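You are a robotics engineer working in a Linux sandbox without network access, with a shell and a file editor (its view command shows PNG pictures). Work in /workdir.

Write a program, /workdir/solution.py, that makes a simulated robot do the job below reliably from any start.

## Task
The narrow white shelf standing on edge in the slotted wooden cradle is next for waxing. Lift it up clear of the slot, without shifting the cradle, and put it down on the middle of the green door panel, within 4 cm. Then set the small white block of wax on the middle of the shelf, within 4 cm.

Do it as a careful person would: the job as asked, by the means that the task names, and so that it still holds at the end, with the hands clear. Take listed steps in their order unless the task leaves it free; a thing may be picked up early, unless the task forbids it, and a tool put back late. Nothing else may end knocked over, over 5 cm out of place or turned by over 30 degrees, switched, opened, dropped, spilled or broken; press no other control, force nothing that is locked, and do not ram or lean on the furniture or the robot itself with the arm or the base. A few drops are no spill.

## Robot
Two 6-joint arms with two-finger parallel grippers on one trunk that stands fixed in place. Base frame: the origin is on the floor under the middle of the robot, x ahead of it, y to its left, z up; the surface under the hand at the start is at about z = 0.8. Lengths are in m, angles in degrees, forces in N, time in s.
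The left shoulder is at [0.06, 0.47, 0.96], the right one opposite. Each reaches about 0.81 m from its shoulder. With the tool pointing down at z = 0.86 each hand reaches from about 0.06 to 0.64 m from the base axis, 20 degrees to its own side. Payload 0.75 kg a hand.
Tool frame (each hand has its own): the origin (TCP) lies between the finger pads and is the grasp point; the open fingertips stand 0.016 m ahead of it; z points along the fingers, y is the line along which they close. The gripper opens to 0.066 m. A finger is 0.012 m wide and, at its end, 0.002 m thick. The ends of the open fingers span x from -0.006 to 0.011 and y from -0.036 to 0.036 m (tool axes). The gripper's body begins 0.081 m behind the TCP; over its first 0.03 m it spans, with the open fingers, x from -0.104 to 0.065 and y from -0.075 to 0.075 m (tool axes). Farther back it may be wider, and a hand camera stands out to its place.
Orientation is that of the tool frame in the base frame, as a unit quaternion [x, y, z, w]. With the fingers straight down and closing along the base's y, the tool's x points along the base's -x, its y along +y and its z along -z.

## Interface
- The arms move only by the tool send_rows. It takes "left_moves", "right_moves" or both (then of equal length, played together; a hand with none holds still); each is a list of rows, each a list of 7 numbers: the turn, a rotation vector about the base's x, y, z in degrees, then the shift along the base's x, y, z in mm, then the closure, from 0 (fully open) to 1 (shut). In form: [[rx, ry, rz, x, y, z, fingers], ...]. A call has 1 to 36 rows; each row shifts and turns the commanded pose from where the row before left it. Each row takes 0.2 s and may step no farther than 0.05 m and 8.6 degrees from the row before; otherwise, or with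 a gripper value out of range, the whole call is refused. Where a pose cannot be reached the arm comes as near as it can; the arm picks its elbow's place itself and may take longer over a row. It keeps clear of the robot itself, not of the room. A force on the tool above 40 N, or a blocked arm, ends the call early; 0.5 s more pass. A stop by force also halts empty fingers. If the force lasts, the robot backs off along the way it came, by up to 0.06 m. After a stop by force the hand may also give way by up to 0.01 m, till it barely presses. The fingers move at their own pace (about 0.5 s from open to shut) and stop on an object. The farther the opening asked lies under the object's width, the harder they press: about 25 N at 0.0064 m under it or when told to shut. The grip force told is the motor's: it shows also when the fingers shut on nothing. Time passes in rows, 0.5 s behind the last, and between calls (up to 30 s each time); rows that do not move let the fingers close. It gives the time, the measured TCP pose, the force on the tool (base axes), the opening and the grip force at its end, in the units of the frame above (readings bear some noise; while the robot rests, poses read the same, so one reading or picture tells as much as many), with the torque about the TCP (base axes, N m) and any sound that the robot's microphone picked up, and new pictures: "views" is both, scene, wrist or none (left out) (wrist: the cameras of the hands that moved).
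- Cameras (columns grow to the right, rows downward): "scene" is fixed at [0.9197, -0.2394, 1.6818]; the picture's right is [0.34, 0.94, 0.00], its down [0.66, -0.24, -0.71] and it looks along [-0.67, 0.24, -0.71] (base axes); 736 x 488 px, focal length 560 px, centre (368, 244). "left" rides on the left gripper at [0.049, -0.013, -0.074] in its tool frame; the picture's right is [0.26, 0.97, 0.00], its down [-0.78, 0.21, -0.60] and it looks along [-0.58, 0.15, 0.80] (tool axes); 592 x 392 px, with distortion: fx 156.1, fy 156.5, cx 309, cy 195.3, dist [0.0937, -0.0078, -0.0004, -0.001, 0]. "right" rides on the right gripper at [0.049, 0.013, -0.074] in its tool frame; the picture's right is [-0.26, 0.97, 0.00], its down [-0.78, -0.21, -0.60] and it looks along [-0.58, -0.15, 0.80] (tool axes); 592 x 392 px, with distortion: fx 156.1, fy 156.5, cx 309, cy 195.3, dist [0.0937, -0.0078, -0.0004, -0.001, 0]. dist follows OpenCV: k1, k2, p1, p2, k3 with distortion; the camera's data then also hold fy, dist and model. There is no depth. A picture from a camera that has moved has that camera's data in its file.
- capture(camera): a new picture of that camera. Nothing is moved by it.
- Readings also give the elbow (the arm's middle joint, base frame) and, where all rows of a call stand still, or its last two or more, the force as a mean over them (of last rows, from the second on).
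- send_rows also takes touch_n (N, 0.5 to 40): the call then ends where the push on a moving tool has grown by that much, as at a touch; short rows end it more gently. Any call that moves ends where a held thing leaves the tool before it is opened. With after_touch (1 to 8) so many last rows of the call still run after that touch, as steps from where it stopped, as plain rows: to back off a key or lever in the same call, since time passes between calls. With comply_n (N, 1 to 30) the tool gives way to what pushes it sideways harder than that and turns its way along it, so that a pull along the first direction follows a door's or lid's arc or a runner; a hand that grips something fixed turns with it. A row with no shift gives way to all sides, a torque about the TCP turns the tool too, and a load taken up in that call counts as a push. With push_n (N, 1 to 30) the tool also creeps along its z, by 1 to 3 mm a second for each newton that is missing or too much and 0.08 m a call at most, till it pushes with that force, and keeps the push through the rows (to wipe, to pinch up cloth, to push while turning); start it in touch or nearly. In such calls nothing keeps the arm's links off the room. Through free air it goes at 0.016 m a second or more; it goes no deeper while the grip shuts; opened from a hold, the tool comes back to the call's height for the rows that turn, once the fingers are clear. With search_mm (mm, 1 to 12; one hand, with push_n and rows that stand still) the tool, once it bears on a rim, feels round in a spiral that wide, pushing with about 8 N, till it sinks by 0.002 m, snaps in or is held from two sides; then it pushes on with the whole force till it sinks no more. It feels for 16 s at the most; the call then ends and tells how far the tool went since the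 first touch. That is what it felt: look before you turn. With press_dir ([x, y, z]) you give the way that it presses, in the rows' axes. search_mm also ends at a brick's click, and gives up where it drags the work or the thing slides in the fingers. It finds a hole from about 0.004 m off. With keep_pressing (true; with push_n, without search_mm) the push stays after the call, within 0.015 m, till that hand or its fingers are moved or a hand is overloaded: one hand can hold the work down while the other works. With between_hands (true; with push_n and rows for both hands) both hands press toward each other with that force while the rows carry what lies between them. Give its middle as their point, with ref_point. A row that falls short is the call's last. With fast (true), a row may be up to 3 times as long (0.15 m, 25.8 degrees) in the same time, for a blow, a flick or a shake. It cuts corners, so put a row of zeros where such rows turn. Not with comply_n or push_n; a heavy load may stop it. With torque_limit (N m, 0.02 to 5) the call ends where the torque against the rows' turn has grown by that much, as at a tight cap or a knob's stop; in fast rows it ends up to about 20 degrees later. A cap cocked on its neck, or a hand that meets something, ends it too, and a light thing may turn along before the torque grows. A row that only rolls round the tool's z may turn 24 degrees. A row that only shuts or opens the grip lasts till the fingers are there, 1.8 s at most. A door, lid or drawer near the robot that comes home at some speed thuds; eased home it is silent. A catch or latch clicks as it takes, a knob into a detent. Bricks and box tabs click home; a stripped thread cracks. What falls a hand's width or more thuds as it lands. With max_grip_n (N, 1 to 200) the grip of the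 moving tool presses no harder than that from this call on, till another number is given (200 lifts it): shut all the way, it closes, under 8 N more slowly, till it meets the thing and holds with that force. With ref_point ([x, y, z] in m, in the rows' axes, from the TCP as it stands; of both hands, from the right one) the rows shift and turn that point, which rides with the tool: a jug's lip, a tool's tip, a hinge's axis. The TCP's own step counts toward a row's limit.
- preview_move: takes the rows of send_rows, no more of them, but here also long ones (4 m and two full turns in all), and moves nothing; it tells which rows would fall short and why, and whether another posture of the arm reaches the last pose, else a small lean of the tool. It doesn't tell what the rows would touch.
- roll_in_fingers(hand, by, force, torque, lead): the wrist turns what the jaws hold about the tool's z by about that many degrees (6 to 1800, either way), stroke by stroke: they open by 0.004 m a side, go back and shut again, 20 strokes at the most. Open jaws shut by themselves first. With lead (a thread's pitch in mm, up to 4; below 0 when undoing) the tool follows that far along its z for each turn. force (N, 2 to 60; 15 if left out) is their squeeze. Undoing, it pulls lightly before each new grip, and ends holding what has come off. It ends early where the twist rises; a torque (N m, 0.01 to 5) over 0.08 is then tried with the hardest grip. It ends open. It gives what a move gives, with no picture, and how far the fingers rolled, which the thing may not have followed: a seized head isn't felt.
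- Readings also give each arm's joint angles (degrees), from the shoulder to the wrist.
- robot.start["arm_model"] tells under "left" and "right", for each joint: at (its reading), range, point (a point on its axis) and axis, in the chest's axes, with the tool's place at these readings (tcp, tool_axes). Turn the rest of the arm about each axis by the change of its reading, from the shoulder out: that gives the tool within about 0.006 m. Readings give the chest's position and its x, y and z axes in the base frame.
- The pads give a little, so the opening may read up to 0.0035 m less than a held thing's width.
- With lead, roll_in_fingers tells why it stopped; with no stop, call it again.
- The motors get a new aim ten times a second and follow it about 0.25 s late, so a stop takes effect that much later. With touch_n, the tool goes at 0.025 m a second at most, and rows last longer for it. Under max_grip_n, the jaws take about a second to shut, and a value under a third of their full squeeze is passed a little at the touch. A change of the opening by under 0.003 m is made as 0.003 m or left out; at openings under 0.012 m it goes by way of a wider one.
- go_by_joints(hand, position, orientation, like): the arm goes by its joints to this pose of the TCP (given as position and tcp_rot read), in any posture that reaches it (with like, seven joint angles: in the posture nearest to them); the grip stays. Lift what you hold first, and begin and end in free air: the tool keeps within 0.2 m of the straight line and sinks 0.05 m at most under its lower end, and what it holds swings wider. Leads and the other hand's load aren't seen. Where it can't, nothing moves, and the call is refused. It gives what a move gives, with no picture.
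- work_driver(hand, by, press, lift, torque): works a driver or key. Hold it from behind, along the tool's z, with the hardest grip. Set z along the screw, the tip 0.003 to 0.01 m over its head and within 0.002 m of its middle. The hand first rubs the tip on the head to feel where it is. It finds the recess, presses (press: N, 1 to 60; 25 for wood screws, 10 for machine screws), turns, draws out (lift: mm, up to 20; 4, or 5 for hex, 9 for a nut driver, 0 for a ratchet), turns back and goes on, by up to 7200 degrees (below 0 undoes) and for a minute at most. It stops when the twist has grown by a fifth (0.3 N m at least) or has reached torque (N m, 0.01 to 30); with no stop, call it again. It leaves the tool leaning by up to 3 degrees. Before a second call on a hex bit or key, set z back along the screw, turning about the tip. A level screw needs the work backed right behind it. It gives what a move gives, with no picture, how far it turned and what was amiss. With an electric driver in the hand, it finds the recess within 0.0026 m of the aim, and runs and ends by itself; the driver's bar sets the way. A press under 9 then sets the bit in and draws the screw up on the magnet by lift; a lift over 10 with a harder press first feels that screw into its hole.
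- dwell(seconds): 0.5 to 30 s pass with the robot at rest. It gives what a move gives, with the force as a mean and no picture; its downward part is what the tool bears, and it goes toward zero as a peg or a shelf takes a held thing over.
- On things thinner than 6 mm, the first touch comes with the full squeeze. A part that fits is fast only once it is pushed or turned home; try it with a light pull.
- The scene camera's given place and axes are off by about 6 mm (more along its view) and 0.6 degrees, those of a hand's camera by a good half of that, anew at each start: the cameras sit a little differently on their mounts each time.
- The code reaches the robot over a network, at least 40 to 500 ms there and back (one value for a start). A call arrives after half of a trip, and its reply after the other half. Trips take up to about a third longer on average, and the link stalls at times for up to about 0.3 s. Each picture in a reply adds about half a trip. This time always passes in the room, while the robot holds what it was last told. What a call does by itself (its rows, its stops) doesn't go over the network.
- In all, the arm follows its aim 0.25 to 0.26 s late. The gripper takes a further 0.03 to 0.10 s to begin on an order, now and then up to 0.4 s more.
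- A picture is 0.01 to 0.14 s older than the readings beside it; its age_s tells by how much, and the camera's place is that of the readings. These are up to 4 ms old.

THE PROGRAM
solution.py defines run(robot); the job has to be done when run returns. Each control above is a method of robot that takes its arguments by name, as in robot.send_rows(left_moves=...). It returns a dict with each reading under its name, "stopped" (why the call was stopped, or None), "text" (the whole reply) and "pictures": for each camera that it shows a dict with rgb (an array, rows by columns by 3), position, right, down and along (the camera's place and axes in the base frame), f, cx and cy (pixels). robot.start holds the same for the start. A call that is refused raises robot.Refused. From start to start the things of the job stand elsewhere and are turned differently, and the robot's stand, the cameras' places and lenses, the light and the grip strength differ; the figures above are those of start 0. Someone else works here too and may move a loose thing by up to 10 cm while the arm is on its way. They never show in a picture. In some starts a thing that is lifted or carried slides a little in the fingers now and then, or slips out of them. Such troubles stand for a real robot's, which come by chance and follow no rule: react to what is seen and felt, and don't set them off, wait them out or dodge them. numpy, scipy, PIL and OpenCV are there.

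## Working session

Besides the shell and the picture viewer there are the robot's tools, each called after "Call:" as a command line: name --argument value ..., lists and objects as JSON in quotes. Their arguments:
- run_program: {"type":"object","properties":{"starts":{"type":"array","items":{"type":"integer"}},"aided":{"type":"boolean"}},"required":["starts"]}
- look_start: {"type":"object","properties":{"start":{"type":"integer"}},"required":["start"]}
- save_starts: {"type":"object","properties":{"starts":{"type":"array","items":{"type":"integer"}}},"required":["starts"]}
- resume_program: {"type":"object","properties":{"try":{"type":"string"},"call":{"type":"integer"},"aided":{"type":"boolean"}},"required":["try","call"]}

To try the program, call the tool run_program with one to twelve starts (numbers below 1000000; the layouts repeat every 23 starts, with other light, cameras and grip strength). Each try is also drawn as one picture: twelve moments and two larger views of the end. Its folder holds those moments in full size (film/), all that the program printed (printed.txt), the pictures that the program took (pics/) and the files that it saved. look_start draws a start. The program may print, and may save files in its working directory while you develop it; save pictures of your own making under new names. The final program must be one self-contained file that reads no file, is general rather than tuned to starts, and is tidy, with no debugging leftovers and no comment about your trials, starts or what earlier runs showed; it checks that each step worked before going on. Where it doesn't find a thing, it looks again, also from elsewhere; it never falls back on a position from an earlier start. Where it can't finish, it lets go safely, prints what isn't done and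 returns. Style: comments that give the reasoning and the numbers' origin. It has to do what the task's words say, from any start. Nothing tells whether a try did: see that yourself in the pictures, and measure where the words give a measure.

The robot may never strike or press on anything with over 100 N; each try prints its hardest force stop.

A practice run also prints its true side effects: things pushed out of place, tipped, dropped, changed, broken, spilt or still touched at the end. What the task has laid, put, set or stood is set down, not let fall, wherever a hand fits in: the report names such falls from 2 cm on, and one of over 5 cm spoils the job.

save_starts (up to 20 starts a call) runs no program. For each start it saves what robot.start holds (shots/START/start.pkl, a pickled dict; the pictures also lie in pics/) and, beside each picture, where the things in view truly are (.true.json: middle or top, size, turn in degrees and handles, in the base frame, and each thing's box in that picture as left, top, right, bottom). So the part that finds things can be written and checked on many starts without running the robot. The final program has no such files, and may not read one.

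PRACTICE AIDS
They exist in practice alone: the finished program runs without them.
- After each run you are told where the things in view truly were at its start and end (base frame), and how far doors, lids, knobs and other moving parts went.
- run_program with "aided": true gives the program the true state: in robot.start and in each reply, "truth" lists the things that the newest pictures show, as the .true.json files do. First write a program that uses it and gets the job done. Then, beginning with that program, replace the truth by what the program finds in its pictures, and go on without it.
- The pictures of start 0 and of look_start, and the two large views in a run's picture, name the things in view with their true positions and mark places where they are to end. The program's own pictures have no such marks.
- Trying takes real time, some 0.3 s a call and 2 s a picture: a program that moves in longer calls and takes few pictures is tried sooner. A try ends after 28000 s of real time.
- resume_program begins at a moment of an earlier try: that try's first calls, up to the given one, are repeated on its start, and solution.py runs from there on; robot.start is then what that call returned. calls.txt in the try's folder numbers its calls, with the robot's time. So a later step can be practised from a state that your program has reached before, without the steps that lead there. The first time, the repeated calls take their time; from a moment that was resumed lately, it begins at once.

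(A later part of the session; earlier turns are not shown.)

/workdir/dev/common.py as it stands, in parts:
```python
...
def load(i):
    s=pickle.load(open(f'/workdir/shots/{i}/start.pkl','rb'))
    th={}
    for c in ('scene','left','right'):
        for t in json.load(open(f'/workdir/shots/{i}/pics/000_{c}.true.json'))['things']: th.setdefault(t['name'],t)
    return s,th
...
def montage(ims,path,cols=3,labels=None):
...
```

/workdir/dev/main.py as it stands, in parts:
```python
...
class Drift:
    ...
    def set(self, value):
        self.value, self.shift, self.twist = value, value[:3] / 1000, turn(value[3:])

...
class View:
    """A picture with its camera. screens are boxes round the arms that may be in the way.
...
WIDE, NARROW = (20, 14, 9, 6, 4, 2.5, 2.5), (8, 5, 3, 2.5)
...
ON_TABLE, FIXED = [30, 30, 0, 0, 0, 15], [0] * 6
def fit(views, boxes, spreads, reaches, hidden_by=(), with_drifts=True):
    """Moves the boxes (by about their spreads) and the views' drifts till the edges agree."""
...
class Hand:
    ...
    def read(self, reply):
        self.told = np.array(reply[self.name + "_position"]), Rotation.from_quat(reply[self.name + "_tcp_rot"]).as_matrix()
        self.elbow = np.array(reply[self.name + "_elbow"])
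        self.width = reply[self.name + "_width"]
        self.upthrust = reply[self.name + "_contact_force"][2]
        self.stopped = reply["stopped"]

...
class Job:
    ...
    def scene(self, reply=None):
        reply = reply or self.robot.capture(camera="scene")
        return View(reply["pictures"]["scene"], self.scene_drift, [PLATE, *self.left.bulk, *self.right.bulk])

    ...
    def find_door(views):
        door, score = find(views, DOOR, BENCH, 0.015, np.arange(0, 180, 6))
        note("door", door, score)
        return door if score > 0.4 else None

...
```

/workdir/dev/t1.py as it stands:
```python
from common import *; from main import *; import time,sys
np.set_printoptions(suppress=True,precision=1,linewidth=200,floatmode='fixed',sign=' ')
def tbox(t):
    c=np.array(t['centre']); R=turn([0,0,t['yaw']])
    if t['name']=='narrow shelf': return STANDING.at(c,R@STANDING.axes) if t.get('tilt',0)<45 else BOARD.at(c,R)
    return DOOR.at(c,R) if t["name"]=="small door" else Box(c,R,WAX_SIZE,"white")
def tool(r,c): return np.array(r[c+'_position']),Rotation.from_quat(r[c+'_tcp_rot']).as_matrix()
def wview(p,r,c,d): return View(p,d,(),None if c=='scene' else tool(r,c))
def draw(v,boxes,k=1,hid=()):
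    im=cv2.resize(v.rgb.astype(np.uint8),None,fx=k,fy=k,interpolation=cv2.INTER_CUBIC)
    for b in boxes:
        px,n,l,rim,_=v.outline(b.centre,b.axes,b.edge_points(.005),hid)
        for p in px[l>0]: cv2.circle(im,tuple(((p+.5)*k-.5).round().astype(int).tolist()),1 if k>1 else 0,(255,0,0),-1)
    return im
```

View /tmp/a.png

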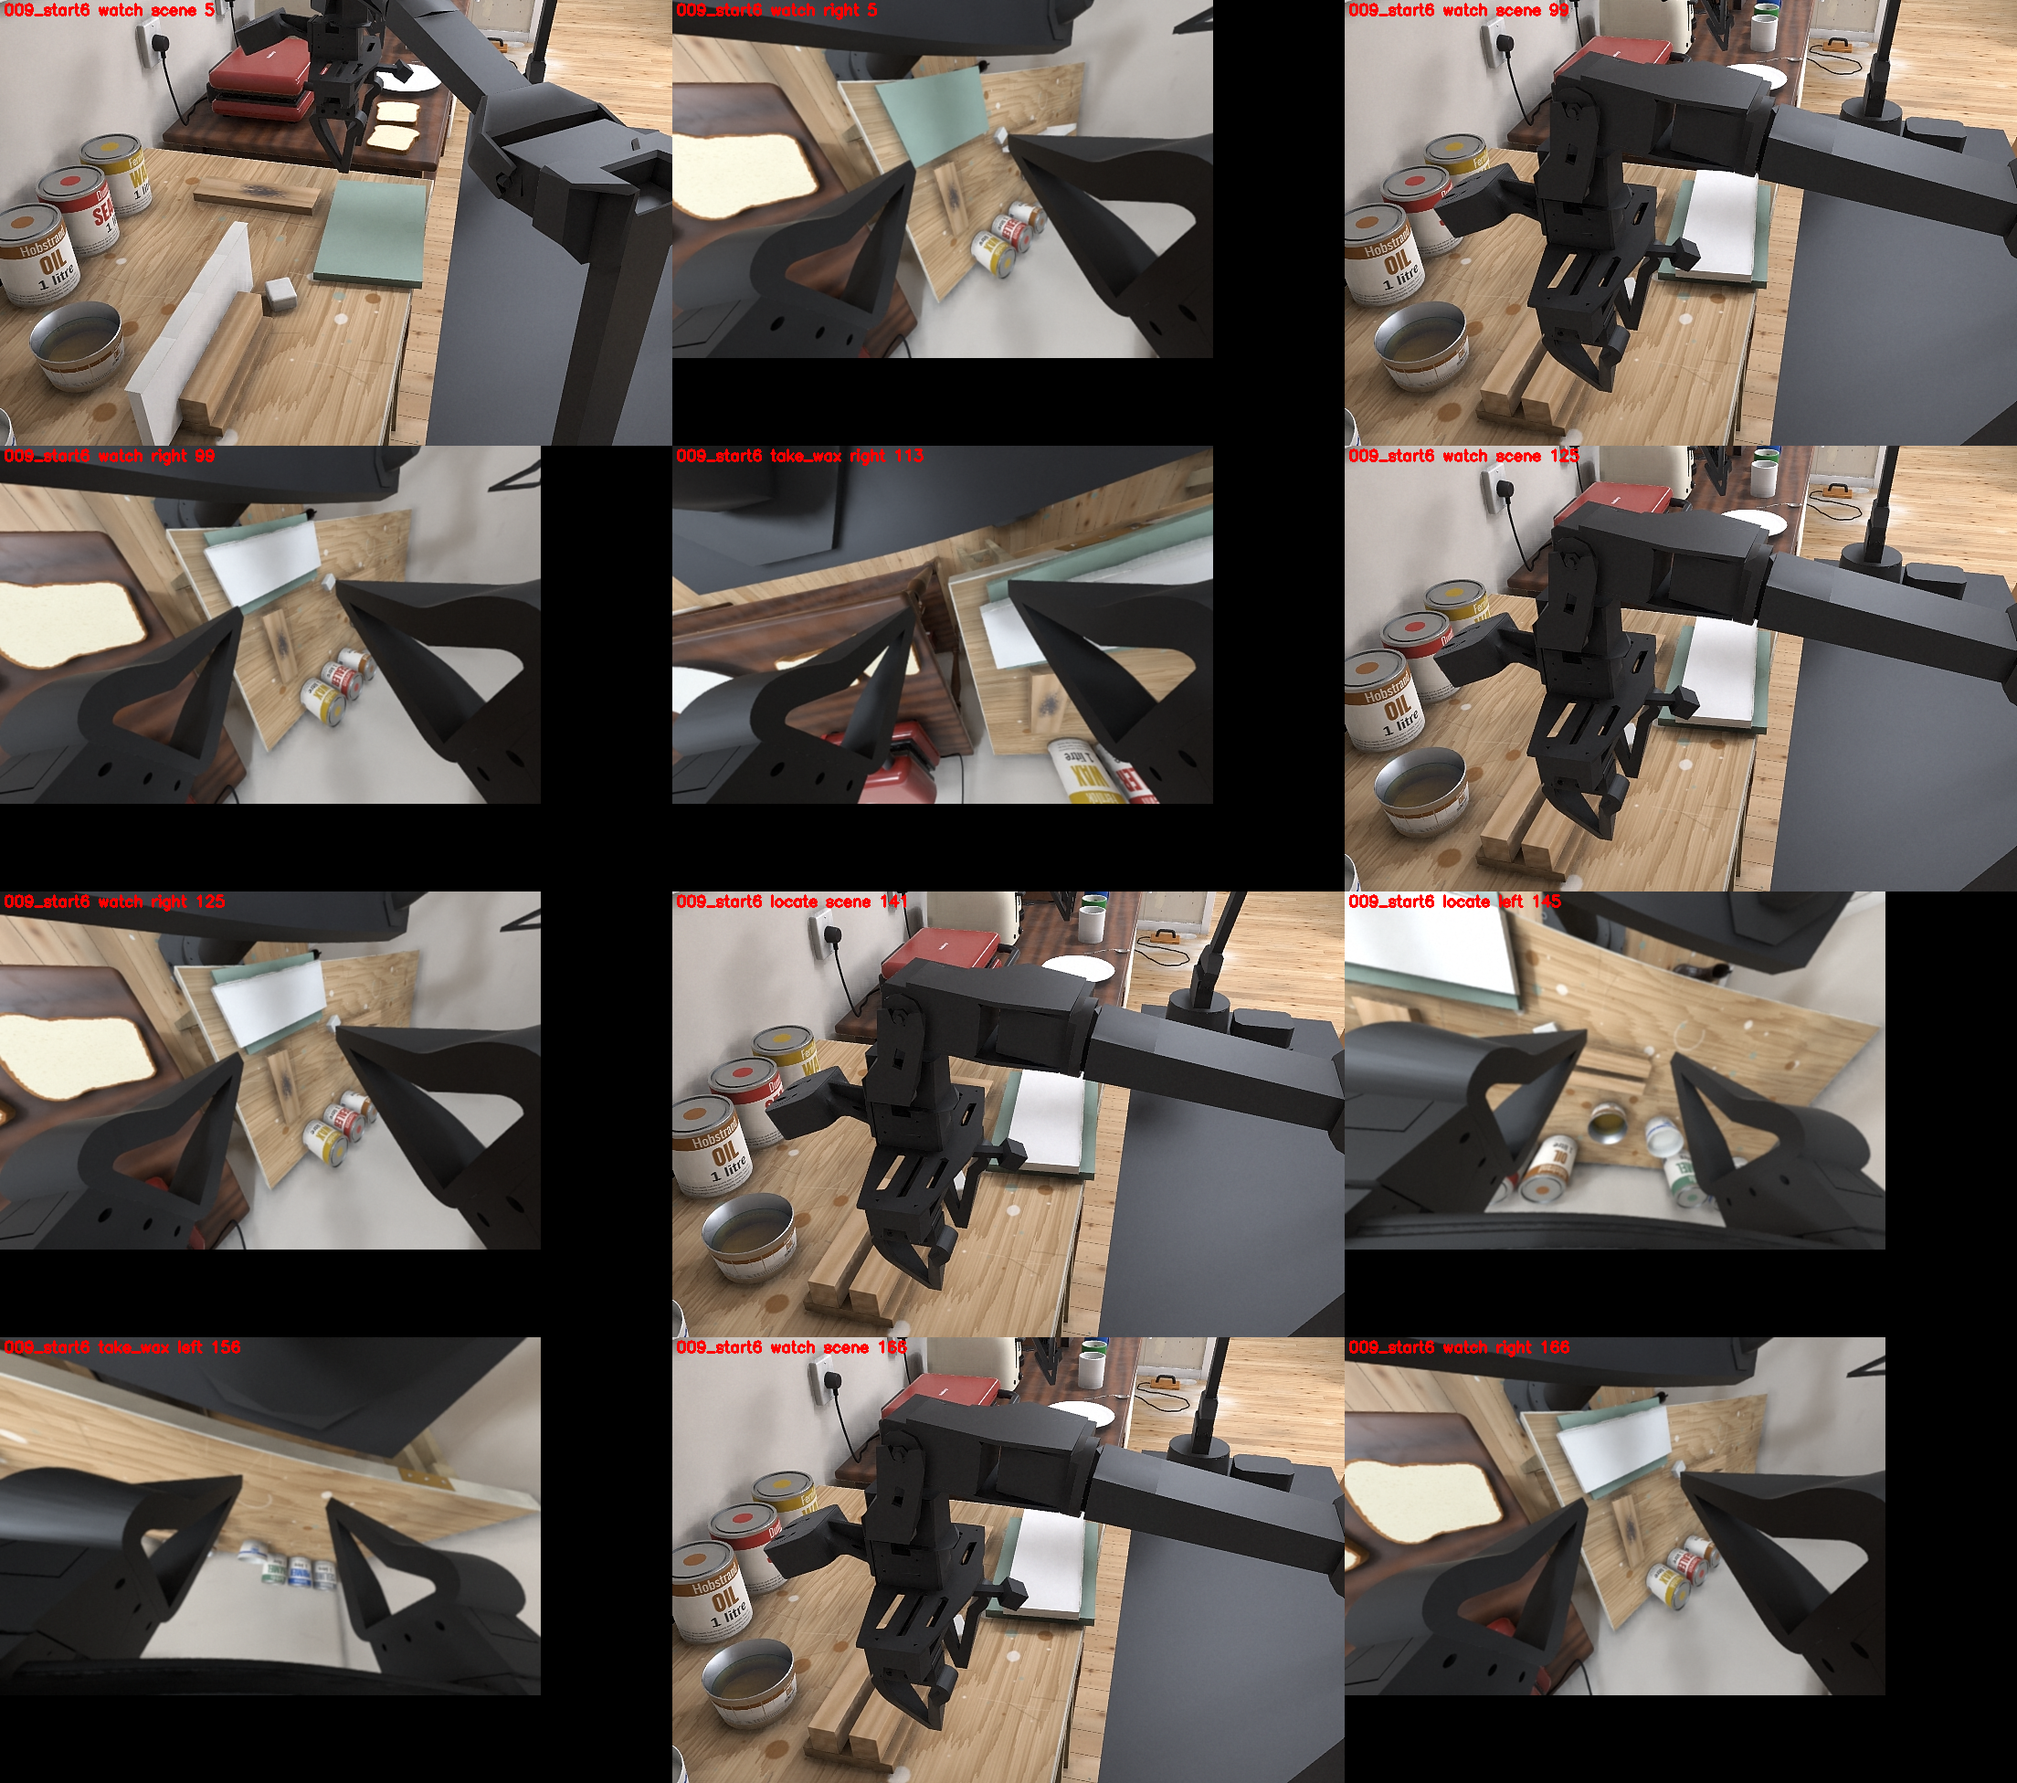

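```bash
cd /workdir/dev; cat > replay.py <<'E'
# replays a logged run up to a call, so that Job can be driven offline while its calls match the log
from t1 import *
import main
class Done(Exception): pass
class Fake:
    Refused=KeyError
    def __init__(s,run): s.log=pickle.load(open(f'/workdir/runs/{run}/log.pkl','rb')); s.start=s.log[0][1]
def state(run,tag,nth=0,cam='scene'):
    """Job with the hands as they were at the nth picture of this tag; gives job, views, truth."""
    r=Fake(run); J=Job(r); th={}; k=0
    for i,(t,x) in enumerate(r.log):
        for q in x.get('truth',[]): th[q['name']]=q
        if 'call' in x and 'left_position' in x:
            for h in J.hands.values():
                if h.name+'_moves' in x['call']: h.read(x)
        if t==tag and cam in x.get('pictures',{}) and 'left_position' not in x:
            if k==nth:
                V=[J.scene(x)] if cam=='scene' else [View(x['pictures'][cam],J.hands[cam].drift,(),J.hands[cam].told)]
                y=r.log[i+1][1] if i+1<len(r.log) else {}
                if cam=='scene' and 'right' in y.get('pictures',{}) and 'left_position' not in y:
                    V.append(View(y['pictures']['right'],J.right.drift,J.left.bulk,J.right.told))
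                    for q in y.get('truth',[]): th[q['name']]=q
                return J,V,th
            k+=1
    return None,None,None
E
python3 - <<'E'
from replay import *
J,V,th=state('009_start6','watch')
d=J.find_door(V[:1]); print(d.centre*1000)
ims=[draw(V[0],[d],2)[300:700,600:1100]]
for n in (1,2,3,7):
    for v in V: v.drift.set(np.zeros(6))
    e,=fit(V,[d],[ON_TABLE],WIDE[:n]); print(n,e.centre*1000,V[0].drift.value,V[1].drift.value)
    ims.append(draw(V[0],[e],2)[300:700,600:1100])
ims.append(cv2.resize((V[0].maps['green']*255).astype(np.uint8),None,fx=2,fy=2)[300:700,600:1100])
montage(ims,'/tmp/a.png',3)
E
```

```text
[ 311.0 -105.4  808.0]
1 [ 314.8 -121.7  808.0] [ 0.2  2.3  0.4 -0.2 -0.1  0.1] [-0.1 -0.7  0.7  1.9  0.7  1.9]
2 [ 314.3 -121.8  808.0] [-0.0  3.4  0.2 -0.3 -0.0  0.0] [-0.0 -1.2  0.8  2.1  0.6  2.2]
3 [ 314.7 -121.0  808.0] [-0.2  5.0  0.1 -0.3 -0.0  0.1] [ 0.0 -2.0  1.0  2.3  0.5  2.3]
7 [ 314.4 -119.9  808.0] [-0.2  2.3  0.6  0.1 -0.2 -0.0] [ 0.0 -0.8  0.7  2.5  0.5  2.3]
```

View /tmp/a.png

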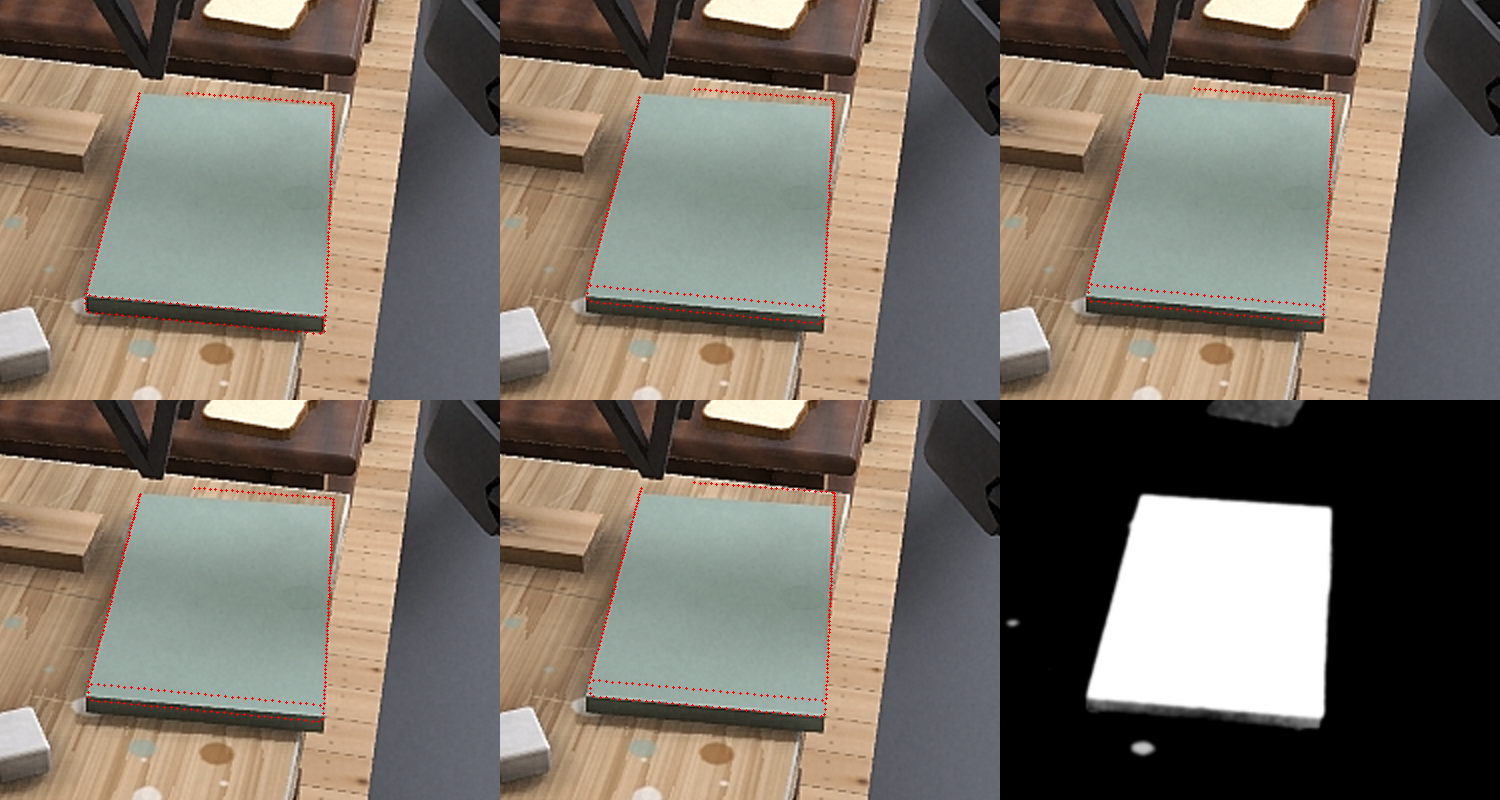

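```bash
cd /workdir && wc -l dev/main.py && sed -n 1,420p dev/main.py
```

```text
1079 dev/main.py
"""Lifts the shelf out of its cradle, lays it on the green door panel and sets the wax block on it.

The hands truly lie some degrees from where they are read, and the force readings are mostly
friction. So every step is steered by sight: box models of the things are fitted to the edges in
the pictures, together with the error of each camera's pose.
Lengths are in m and angles in degrees; only the spreads of the fits are in mm.
"""
import itertools

import cv2
import numpy as np
from scipy.optimize import least_squares
from scipy.spatial.transform import Rotation

UP = np.array([0.0, 0.0, 1.0])
TABLE_Z = 0.8


# ---------------------------------------------------------------- geometry

def turn(vector):
    return Rotation.from_rotvec(vector, degrees=True).as_matrix()


def rotvec(matrix):
    return Rotation.from_matrix(matrix).as_rotvec(degrees=True)


def heading(angle):
    return turn(angle * UP)[:, 0]


def bearing(vector):
    return np.degrees(np.arctan2(vector[1], vector[0]))


def wrap(angle, period=360):
    return (angle + period / 2) % period - period / 2


def apart(a, b):
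    """Distance seen from above."""
    return np.linalg.norm((a - b)[:2])


def ramp(x, zero, one):
    return np.clip((x - zero) / (one - zero), 0.0, 1.0)


class Box:
    """A thing as a box; size is along the columns of axes. band is the width of a strip on its +y side."""

    def __init__(self, centre, axes, size, colour=None, band=None):
        self.centre = np.array(centre, float)
        self.axes = axes
        self.size = np.array(size, float)
        self.colour = colour
        self.band = band

    def at(self, centre, axes=None):
        return Box(centre, self.axes if axes is None else axes, self.size, self.colour, self.band)

    def moved(self, step):
        """Shifted by step[:3] (mm) and turned about its middle by step[3:]."""
        return self.at(self.centre + step[:3] / 1000, turn(step[3:]) @ self.axes)

    @property
    def yaw(self):
        return bearing(self.axes[:, 0])

    @property
    def extent(self):
        """Half its size along the base's axes."""
        return np.abs(self.axes) @ self.size / 2

    @property
    def top(self):
        return self.centre[2] + self.extent[2]

    def distance(self, points):
        """How far the points are from the box; below 0 inside it."""
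        beyond = np.abs((points - self.centre) @ self.axes) - self.size / 2
        return np.linalg.norm(np.maximum(beyond, 0), axis=-1) + np.minimum(beyond.max(-1), 0)

    def covers(self, points, margin):
        """Which of the points lie over or under this level box, widened by margin."""
        return (np.abs((points - self.centre) @ self.axes)[..., :2] < self.size[:2] / 2 + margin).all(-1)

    def hides(self, eye, points):
        """Which of the points lie behind this box as seen from eye (slab test)."""
        origin = (eye - self.centre) @ self.axes
        ray = (points - eye) @ self.axes + 1e-12
        a, b = (-self.size / 2 - origin) / ray, (self.size / 2 - origin) / ray
        enter, leave = np.minimum(a, b).max(-1), np.maximum(a, b).min(-1)
        return (enter < leave) & (enter < 1) & (leave > 0)

    def edge_points(self, spacing):
        """Points along the 12 edges in the box's axes, each with its piece of edge, the normals of the
        two faces that meet there, the way out of the box, whether it is on the band, and whether it is
        below the top of a block (thicker than the boards)."""
        rows, unit = [], np.eye(3)
        for k, a, b in itertools.product(range(3), (-1, 1), (-1, 1)):
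            first, second = a * unit[(k + 1) % 3], b * unit[(k + 2) % 3]
            count = max(1, round(self.size[k] / spacing))
            for s in (np.arange(count) + 0.5) / count - 0.5:
                point = (s * unit[k] + (first + second) / 2) * self.size
                rows.append((point, unit[k] * self.size[k] / count, first, second))
        points, along, first, second = np.swapaxes(np.array(rows), 0, 1)
        outward = first + second
        banded = (outward[:, 1] > 0) & (self.band is not None)
        if self.band is not None:
            points[banded] = points[banded] * [1, 1, self.band / self.size[2]] + [0, 0.002, 0]
            outward[banded, 1] = 0
        return points, along, first, second, outward, banded, (outward[:, 2] <= 0) & (self.size[2] > 0.02)


# The things' sizes. The shelf's upper edge carries a strip that is 2 mm high and wider than the
# board; it is what a hand sees from above. The cradle's slot holds the shelf 18 mm over the table.
LEVEL = np.eye(3)
BOARD = Box([0, 0, TABLE_Z + 0.008], LEVEL, [0.32, 0.12, 0.016], "white")
STANDING = Box([0, 0, TABLE_Z + 0.078], turn([90, 0, 0]), BOARD.size, "white", band=0.0215)
DOOR = Box([0, 0, TABLE_Z + 0.008], LEVEL, [0.296, 0.176, 0.016], "green")
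# The wax is 50 x 40 x 25 mm, but with its rounded edges it looks this large.
WAX_SIZE = np.array([0.0475, 0.0375, 0.024])
# The plate that the arms stand on ends 0.18 m ahead and is 3 cm higher than the table.
PLATE = Box([-0.02, 0, TABLE_Z - 0.02], LEVEL, [0.4, 1.4, 0.1])
# The part of the table that is searched: corners (x, y).
BENCH = np.array([0.19, -0.4]), np.array([0.66, 0.55])


def cradle_of(shelf):
    """The cradle under a standing shelf: its cheeks and its wider foot."""
    axes, middle = turn(shelf.yaw * UP), shelf.centre[:2]
    return [Box([*middle, TABLE_Z + 0.03], axes, [0.2, 0.08, 0.06]),
            Box([*middle, TABLE_Z + 0.009], axes, [0.2, 0.12, 0.018])]


# ---------------------------------------------------------------- sight

class Drift:
    """How far a camera or hand truly is from where it is read: a shift (mm) and a turn."""

    def __init__(self, mm, degrees):
        self.spread = np.repeat([float(mm), float(degrees)], 3)
        self.set(np.zeros(6))

    def set(self, value):
        self.value, self.shift, self.twist = value, value[:3] / 1000, turn(value[3:])

    def settle(self):
        """Keeps it as it is from now on, so that a half-hidden thing can't pull it away."""
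        self.spread = np.zeros(6)

    @property
    def settled(self):
        return not self.spread.any()


class View:
    """A picture with its camera. screens are boxes round the arms that may be in the way.
    For a hand's camera, tool is the hand's pose as read."""

    def __init__(self, picture, drift, screens=(), tool=None):
        self.drift, self.screens = drift, screens
        self.told_eye = np.array(picture["position"], float)
        self.told_axes = np.column_stack([picture[key] for key in ("right", "down", "along")])
        self.focal = np.array([picture["f"], picture.get("fy", picture["f"])])
        self.middle = np.array([picture["cx"], picture["cy"]]) - 0.5
        self.dist = picture.get("dist", np.zeros(5))
        self.pivot, self.fingers = self.told_eye, []
        if tool is not None:
            # A hand errs mostly by a turn about its TCP. Its open fingers are two blocks in the
            # camera's axes, from 3 mm inside their pads outward and from just past their tips back.
            self.pivot, axes = tool
            self.fingers = [Box((self.pivot + axes @ [-0.044, side, -0.042] - self.told_eye) @ self.told_axes,
                                self.told_axes.T @ axes, [0.112, 0.12, 0.12]) for side in (-0.09, 0.09)]

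        # Colours are taken as logarithms and relative to the table's wood, which cancels the
        # camera's exposure and cast. White is about 0.4 cooler than wood, the door also greener.
        self.rgb = picture["rgb"].astype(np.float32)
        self.sharp = cv2.GaussianBlur(self.rgb, (0, 0), 0.6)
        red, green, blue = np.moveaxis(np.log(cv2.GaussianBlur(self.rgb, (0, 0), 0.9) + 8), 2, 0)
        tint = np.dstack([(red + green + blue) / 3, red - blue, green - (red + blue) / 2])
        self.light, warm, green = np.moveaxis(tint - self.wood(tint), 2, 0)
        greenish = ramp(green - 0.09 * warm, 0.02, 0.06)
        self.maps = {"white": ramp(warm, -0.05, -0.35) * (1 - greenish) * ramp(self.light, -0.7, -0.3),
                     "green": ramp(warm, -0.15, -0.4) * greenish * ramp(self.light, -1.3, -0.9)}

    def wood(self, tint):
        """The tint of the table: of what lies in its plane, the warmest part that isn't dark."""
        x, y = np.mgrid[0.22:0.7:0.01, -0.4:0.6:0.01]
        pixels, inside = self.project(np.stack([x, y, np.full_like(x, TABLE_Z)], -1))
        tint = sample(tint, pixels)[inside] if inside.any() else tint.reshape(-1, 3)
        tint = tint[tint[:, 0] > np.percentile(tint[:, 0], 90) - 0.7]
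        return np.median(tint[tint[:, 1] > np.percentile(tint[:, 1], 80) - 0.15], 0)

    @property
    def eye(self):
        return self.pivot + self.drift.shift + self.drift.twist @ (self.told_eye - self.pivot)

    def local(self, points):
        return (points - self.eye) @ (self.drift.twist @ self.told_axes)

    def pixels(self, points):
        local = self.local(points)
        flat = local[..., :2] / np.maximum(local[..., 2:], 1e-3)
        r2 = np.minimum((flat ** 2).sum(-1, keepdims=True), 6.0)   # the lens model folds back beyond this
        k1, k2, p1, p2, _ = self.dist
        x, y = flat[..., :1], flat[..., 1:]
        bent = flat * (1 + k1 * r2 + k2 * r2 ** 2) + 2 * (p1 * y + p2 * x) * flat + r2 * np.array([p2, p1])
        return bent * self.focal + self.middle

    def project(self, points):
        """The points' pixels, and which of them are in the picture and not behind the robot."""
        local, pixels = self.local(points), self.pixels(points)
        limit = np.array(self.rgb.shape[1::-1]) - 4
        inside = (local[..., 2] > 0.01) & (pixels > 3).all(-1) & (pixels < limit).all(-1)
        for finger in self.fingers:
            inside &= ~finger.hides(np.zeros(3), local)
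        for screen in self.screens:
            inside &= ~screen.hides(self.eye, points)
        return pixels, inside

    def mark_plain(self, board):
        """Marks a lying board's top as a plain ground: any edge in it belongs to a thing on it."""
        corners = np.array([[-1, -1, 1], [1, -1, 1], [1, 1, 1], [-1, 1, 1]]) * (board.size / 2 - [0.007, 0.007, 0])
        rim = np.linspace(corners, np.roll(corners, -1, 0), 10, axis=1).reshape(-1, 3)
        pixels = np.clip(self.pixels(board.centre + rim @ board.axes.T), -2000, 2000).astype(np.int32)
        self.maps["plain"] = cv2.fillPoly(np.zeros_like(self.light), [pixels], 1.0)

    def outline(self, centres, axes, shape, hidden_by):
        """For edge points (shape) of boxes at these poses: their pixels, outward normals, lengths in
        pixels (0 where unseen), whether they are on the rim, where the colour has to change, and
        whether they are low on a block, whose shaded sides may take on the colour of the wood."""
        points, along, first, second, outward = [x @ np.swapaxes(axes, -1, -2) for x in shape[:5]]
        points = points + centres[..., None, :]
        sight = self.eye - points
        faces = (first * sight).sum(-1) > 0, (second * sight).sum(-1) > 0
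        pixels, seen = self.project(points)
        seen &= faces[0] | faces[1]
        for other in hidden_by:
            seen &= ~other.hides(self.eye, points)
        tangent = (self.pixels(points + 0.1 * along) - pixels) * 10
        length = np.linalg.norm(tangent, axis=-1) + 1e-9
        normal = np.stack([tangent[..., 1], -tangent[..., 0]], -1) / length[..., None]
        outward = self.pixels(points + 1e-3 * outward) - pixels
        normal *= np.where((normal * outward).sum(-1) < 0, -1, 1)[..., None]
        return pixels, normal, length * seen, (faces[0] != faces[1]) | shape[5], shape[6]

    def step(self, colour, inner, outer):
        """How clearly an edge with this colour inside runs between the pixels, up to 1.
        On a plain ground, white on white, only the brightness changes."""
        within, beyond = sample(self.maps[colour], inner), sample(self.maps[colour], outer)
        return self.crease(inner, outer) * within * beyond if colour == "plain" else within - beyond

    def crease(self, inner, outer):
        """How clearly the brightness changes between the pixels, up to 1; the dark robot doesn't count."""
        a, b = sample(self.light, inner), sample(self.light, outer)
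        return ramp(np.abs(a - b), 0.02, 0.2) * ramp(np.minimum(a, b), -1.2, -0.8)


def sample(image, pixels):
    flat = pixels.reshape(-1, 2).astype(np.float32)
    count = len(flat)
    flat = np.resize(flat, (count // 1024 + 1, 1024, 2))   # remap takes at most 32767 a side
    values = cv2.remap(np.ascontiguousarray(image, np.float32), flat, None, cv2.INTER_LINEAR,
                       borderMode=cv2.BORDER_REPLICATE)
    return values.reshape(-1, *image.shape[2:])[:count].reshape(*pixels.shape[:-1], *image.shape[2:])


def edge_scores(view, box, centres, axes, gap, hidden_by):
    """For each pose: how many pixels of the box's edges show (felt up to gap pixels to either side),
    and how many are in view. The shaded edges inside the rim tell a block from a spot of paint."""
    shape = box.edge_points(max(box.size.max() / 16, 0.012))
    scores = []
    for i in range(0, len(centres), 2000):
        pixels, normal, length, rim, low = view.outline(centres[i:i + 2000], axes[i:i + 2000], shape, hidden_by)
        step = sum(view.step(box.colour, pixels - g * normal, pixels + g * normal) for g in (gap / 2, gap)) / 2
        inner, outer = pixels - gap / 2 * normal, pixels + gap / 2 * normal
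        crease = view.crease(inner, outer)
        coloured = np.maximum(sample(view.maps[box.colour], inner), sample(view.maps[box.colour], outer))
        if box.colour != "plain":
            step = np.where(rim, step, np.maximum(np.abs(step), crease * coloured))
            step = np.where(low, np.maximum(step, 0.6 * crease), step)
        scores.append([(length * step).sum(1), length.sum(1)])
    return np.concatenate(scores, axis=1)


def likeness(views, box, hidden_by=()):
    """The share of the box's edges that the views show; a box that is mostly out of sight counts low."""
    shown, seen = sum(edge_scores(v, box, box.centre[None], box.axes[None], 4, hidden_by)[:, 0] for v in views)
    return shown / (seen + 30)


def search(view, box, window, step, yaws, hidden_by=(), keep=1, allowed=None):
    """Tries the box at a grid of places and turns about the vertical; gives the best distinct poses."""
    low, high = window
    x, y = np.mgrid[low[0]:high[0]:step, low[1]:high[1]:step]
    centres = np.column_stack([x.ravel(), y.ravel(), np.full(x.size, box.centre[2])])
    # Only places where the middle of its top has the colour, or is covered, are worth trying.
    tops = centres + UP * box.extent[2]
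    pixels, inside = view.project(tops)
    likely = inside & (sample(cv2.dilate(view.maps[box.colour], np.ones((5, 5))), pixels) > 0.4)
    for other in [*hidden_by, *view.screens]:
        likely |= other.hides(view.eye, tops) & (box.size[0] > 0.1)
    if allowed is not None:
        likely &= allowed(centres)
    centres = centres[likely]
    if not len(centres):
        return []
    gap = np.clip(step * view.focal[0] / np.median(np.linalg.norm(centres - view.eye, axis=1)), 3, 16)
    axes = np.tile(turn(np.outer(yaws, UP)) @ box.axes, (len(centres), 1, 1))
    centres = np.repeat(centres, len(yaws), 0)
    scores = edge_scores(view, box, centres, axes, gap, hidden_by)[0]
    found = []
    while len(found) < keep and scores.max() > 10:
        best = scores.argmax()
        found.append(box.at(centres[best], axes[best]))
        scores[np.linalg.norm(centres - centres[best], axis=1) < 0.03] = 0
    return found


def match_edges(view, box, reach, hidden_by):
    """Looks up to reach pixels to either side of the box's edges for the true ones. A wide reach
    trusts only the change of colour at the rim; a narrow one takes the sharpest step at any edge."""
    shape = box.edge_points(0.005)
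    pixels, normal, length, rim, low = view.outline(box.centre, box.axes, shape, hidden_by)
    use = (length > 0) & (rim & ~low | (reach <= 3))
    points, pixels, normal, length = shape[0][use], pixels[use], normal[use], length[use]
    if not use.any():
        return points, pixels, normal, length, length
    offsets = np.arange(-reach, reach + 0.1, 0.5)
    across = normal[:, None]
    line = pixels[:, None] + offsets[:, None] * across
    step = view.step(box.colour, line - 2 * across, line + 2 * across)
    if reach > 3:
        strength, least = step * (1 - 0.4 * (offsets / reach) ** 2), 0.15
    else:
        contrast = np.linalg.norm(sample(view.sharp, line - 0.7 * across) - sample(view.sharp, line + 0.7 * across), axis=-1)
        coloured = sample(view.maps[box.colour], line - 2 * across) > 0.3
        contrast *= np.where((rim & ~shape[5])[use, None], ramp(step, 0.03, 0.15), coloured)
        strength, least = contrast, 8.0   # grey levels; the grain stays below
    best = np.clip(strength.argmax(1), 1, len(offsets) - 2)
    before, peak, after = (strength[np.arange(len(best)), best + k] for k in (-1, 0, 1))
    good = (peak > least) & (peak >= np.maximum(before, after))
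    offset = offsets[best] + 0.25 * (after - before) / np.maximum(2 * peak - before - after, 1e-6)
    # A match is as sure as its reach allows, and no surer than the things are true to a box: 1 mm.
    rough = 0.001 * view.focal[0] / view.local(box.centre + points @ box.axes.T)[:, 2]
    doubt = np.hypot(max(0.6, reach / 4), rough)
    # Neighbours err alike, so 30 pixels of edge count as one measurement.
    weight = np.sqrt(np.minimum(length / 30, 1))
    return points[good], (pixels + offset[:, None] * normal)[good], normal[good], weight[good], doubt[good]


WIDE, NARROW = (20, 14, 9, 6, 4, 2.5, 2.5), (8, 5, 3, 2.5)
# Spreads: of a thing that can only slide and turn, and of one whose place is known.
ON_TABLE, FIXED = [30, 30, 0, 0, 0, 15], [0] * 6


def fit(views, boxes, spreads, reaches, hidden_by=(), with_drifts=True):
    """Moves the boxes (by about their spreads) and the views' drifts till the edges agree."""
    drifts = list(dict.fromkeys(view.drift for view in views)) if with_drifts else []
    spread = np.concatenate([drift.spread for drift in drifts] + list(spreads)).astype(float)
    state = np.concatenate([drift.value for drift in drifts] + [np.zeros(6)] * len(boxes))
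    free = spread > 0
    if not free.any():
        return boxes

    def apply(values):
        state[free] = values
        parts = state.reshape(-1, 6).copy()
        for drift, part in zip(drifts, parts):
            drift.set(part)
        return [box.moved(part) for box, part in zip(boxes, parts[len(drifts):])]

    def residuals(values):
        moved = apply(values)
        out = [values / spread[free]]
        for view, k, (points, pixels, normal, weight, doubt) in matches:
            miss = ((view.pixels(moved[k].centre + points @ moved[k].axes.T) - pixels) * normal).sum(1) / doubt
            out.append(1.5 * weight * np.sign(miss) * np.sqrt(np.log1p(miss ** 2)))   # Cauchy loss
        return np.concatenate(out)

    now = boxes
    for reach in reaches:
        matches = [(view, k, match_edges(view, box, reach, [*hidden_by, *now[:k], *now[k + 1:]]))
                   for view in views for k, box in enumerate(now)]
        now = apply(least_squares(residuals, state[free], x_scale=np.minimum(spread[free], 5), max_nfev=8).x)
    return now


def find(views, box, window, step, yaws, hidden_by=(), allowed=None):
    """Searches each view for the box; gives the place that all views together bear out best, and its likeness."""
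    best, best_likeness = None, 0.0
    for view in views:
        for guess in search(view, box, window, step, yaws, hidden_by, 4, allowed):
            found, = fit(views, [guess], [ON_TABLE], NARROW, hidden_by, with_drifts=False)
            score = likeness(views, found, hidden_by)
            if score > best_likeness:
                best, best_likeness = found, score
    return best, best_likeness


def around(point, radius):
    return point[:2] - radius, point[:2] + radius


def track(views, box, hidden_by=()):
    """The box as it was, unless the views show it clearly better elsewhere: things get moved by 10 cm."""
    needed = max(1.25 * likeness(views, box, hidden_by), 0.35)
    if needed > 0.9:
        return box
    found, score = find(views, box, around(box.centre, 0.12), 0.012, np.arange(-48, 49, 6), hidden_by)
    note("track", box, needed / 1.25, found, score)
    return found if score > needed else box


# ---------------------------------------------------------------- the arms

SHOULDER = {"left": np.array([0.06, 0.47, 0.96]), "right": np.array([0.06, -0.47, 0.96])}
```

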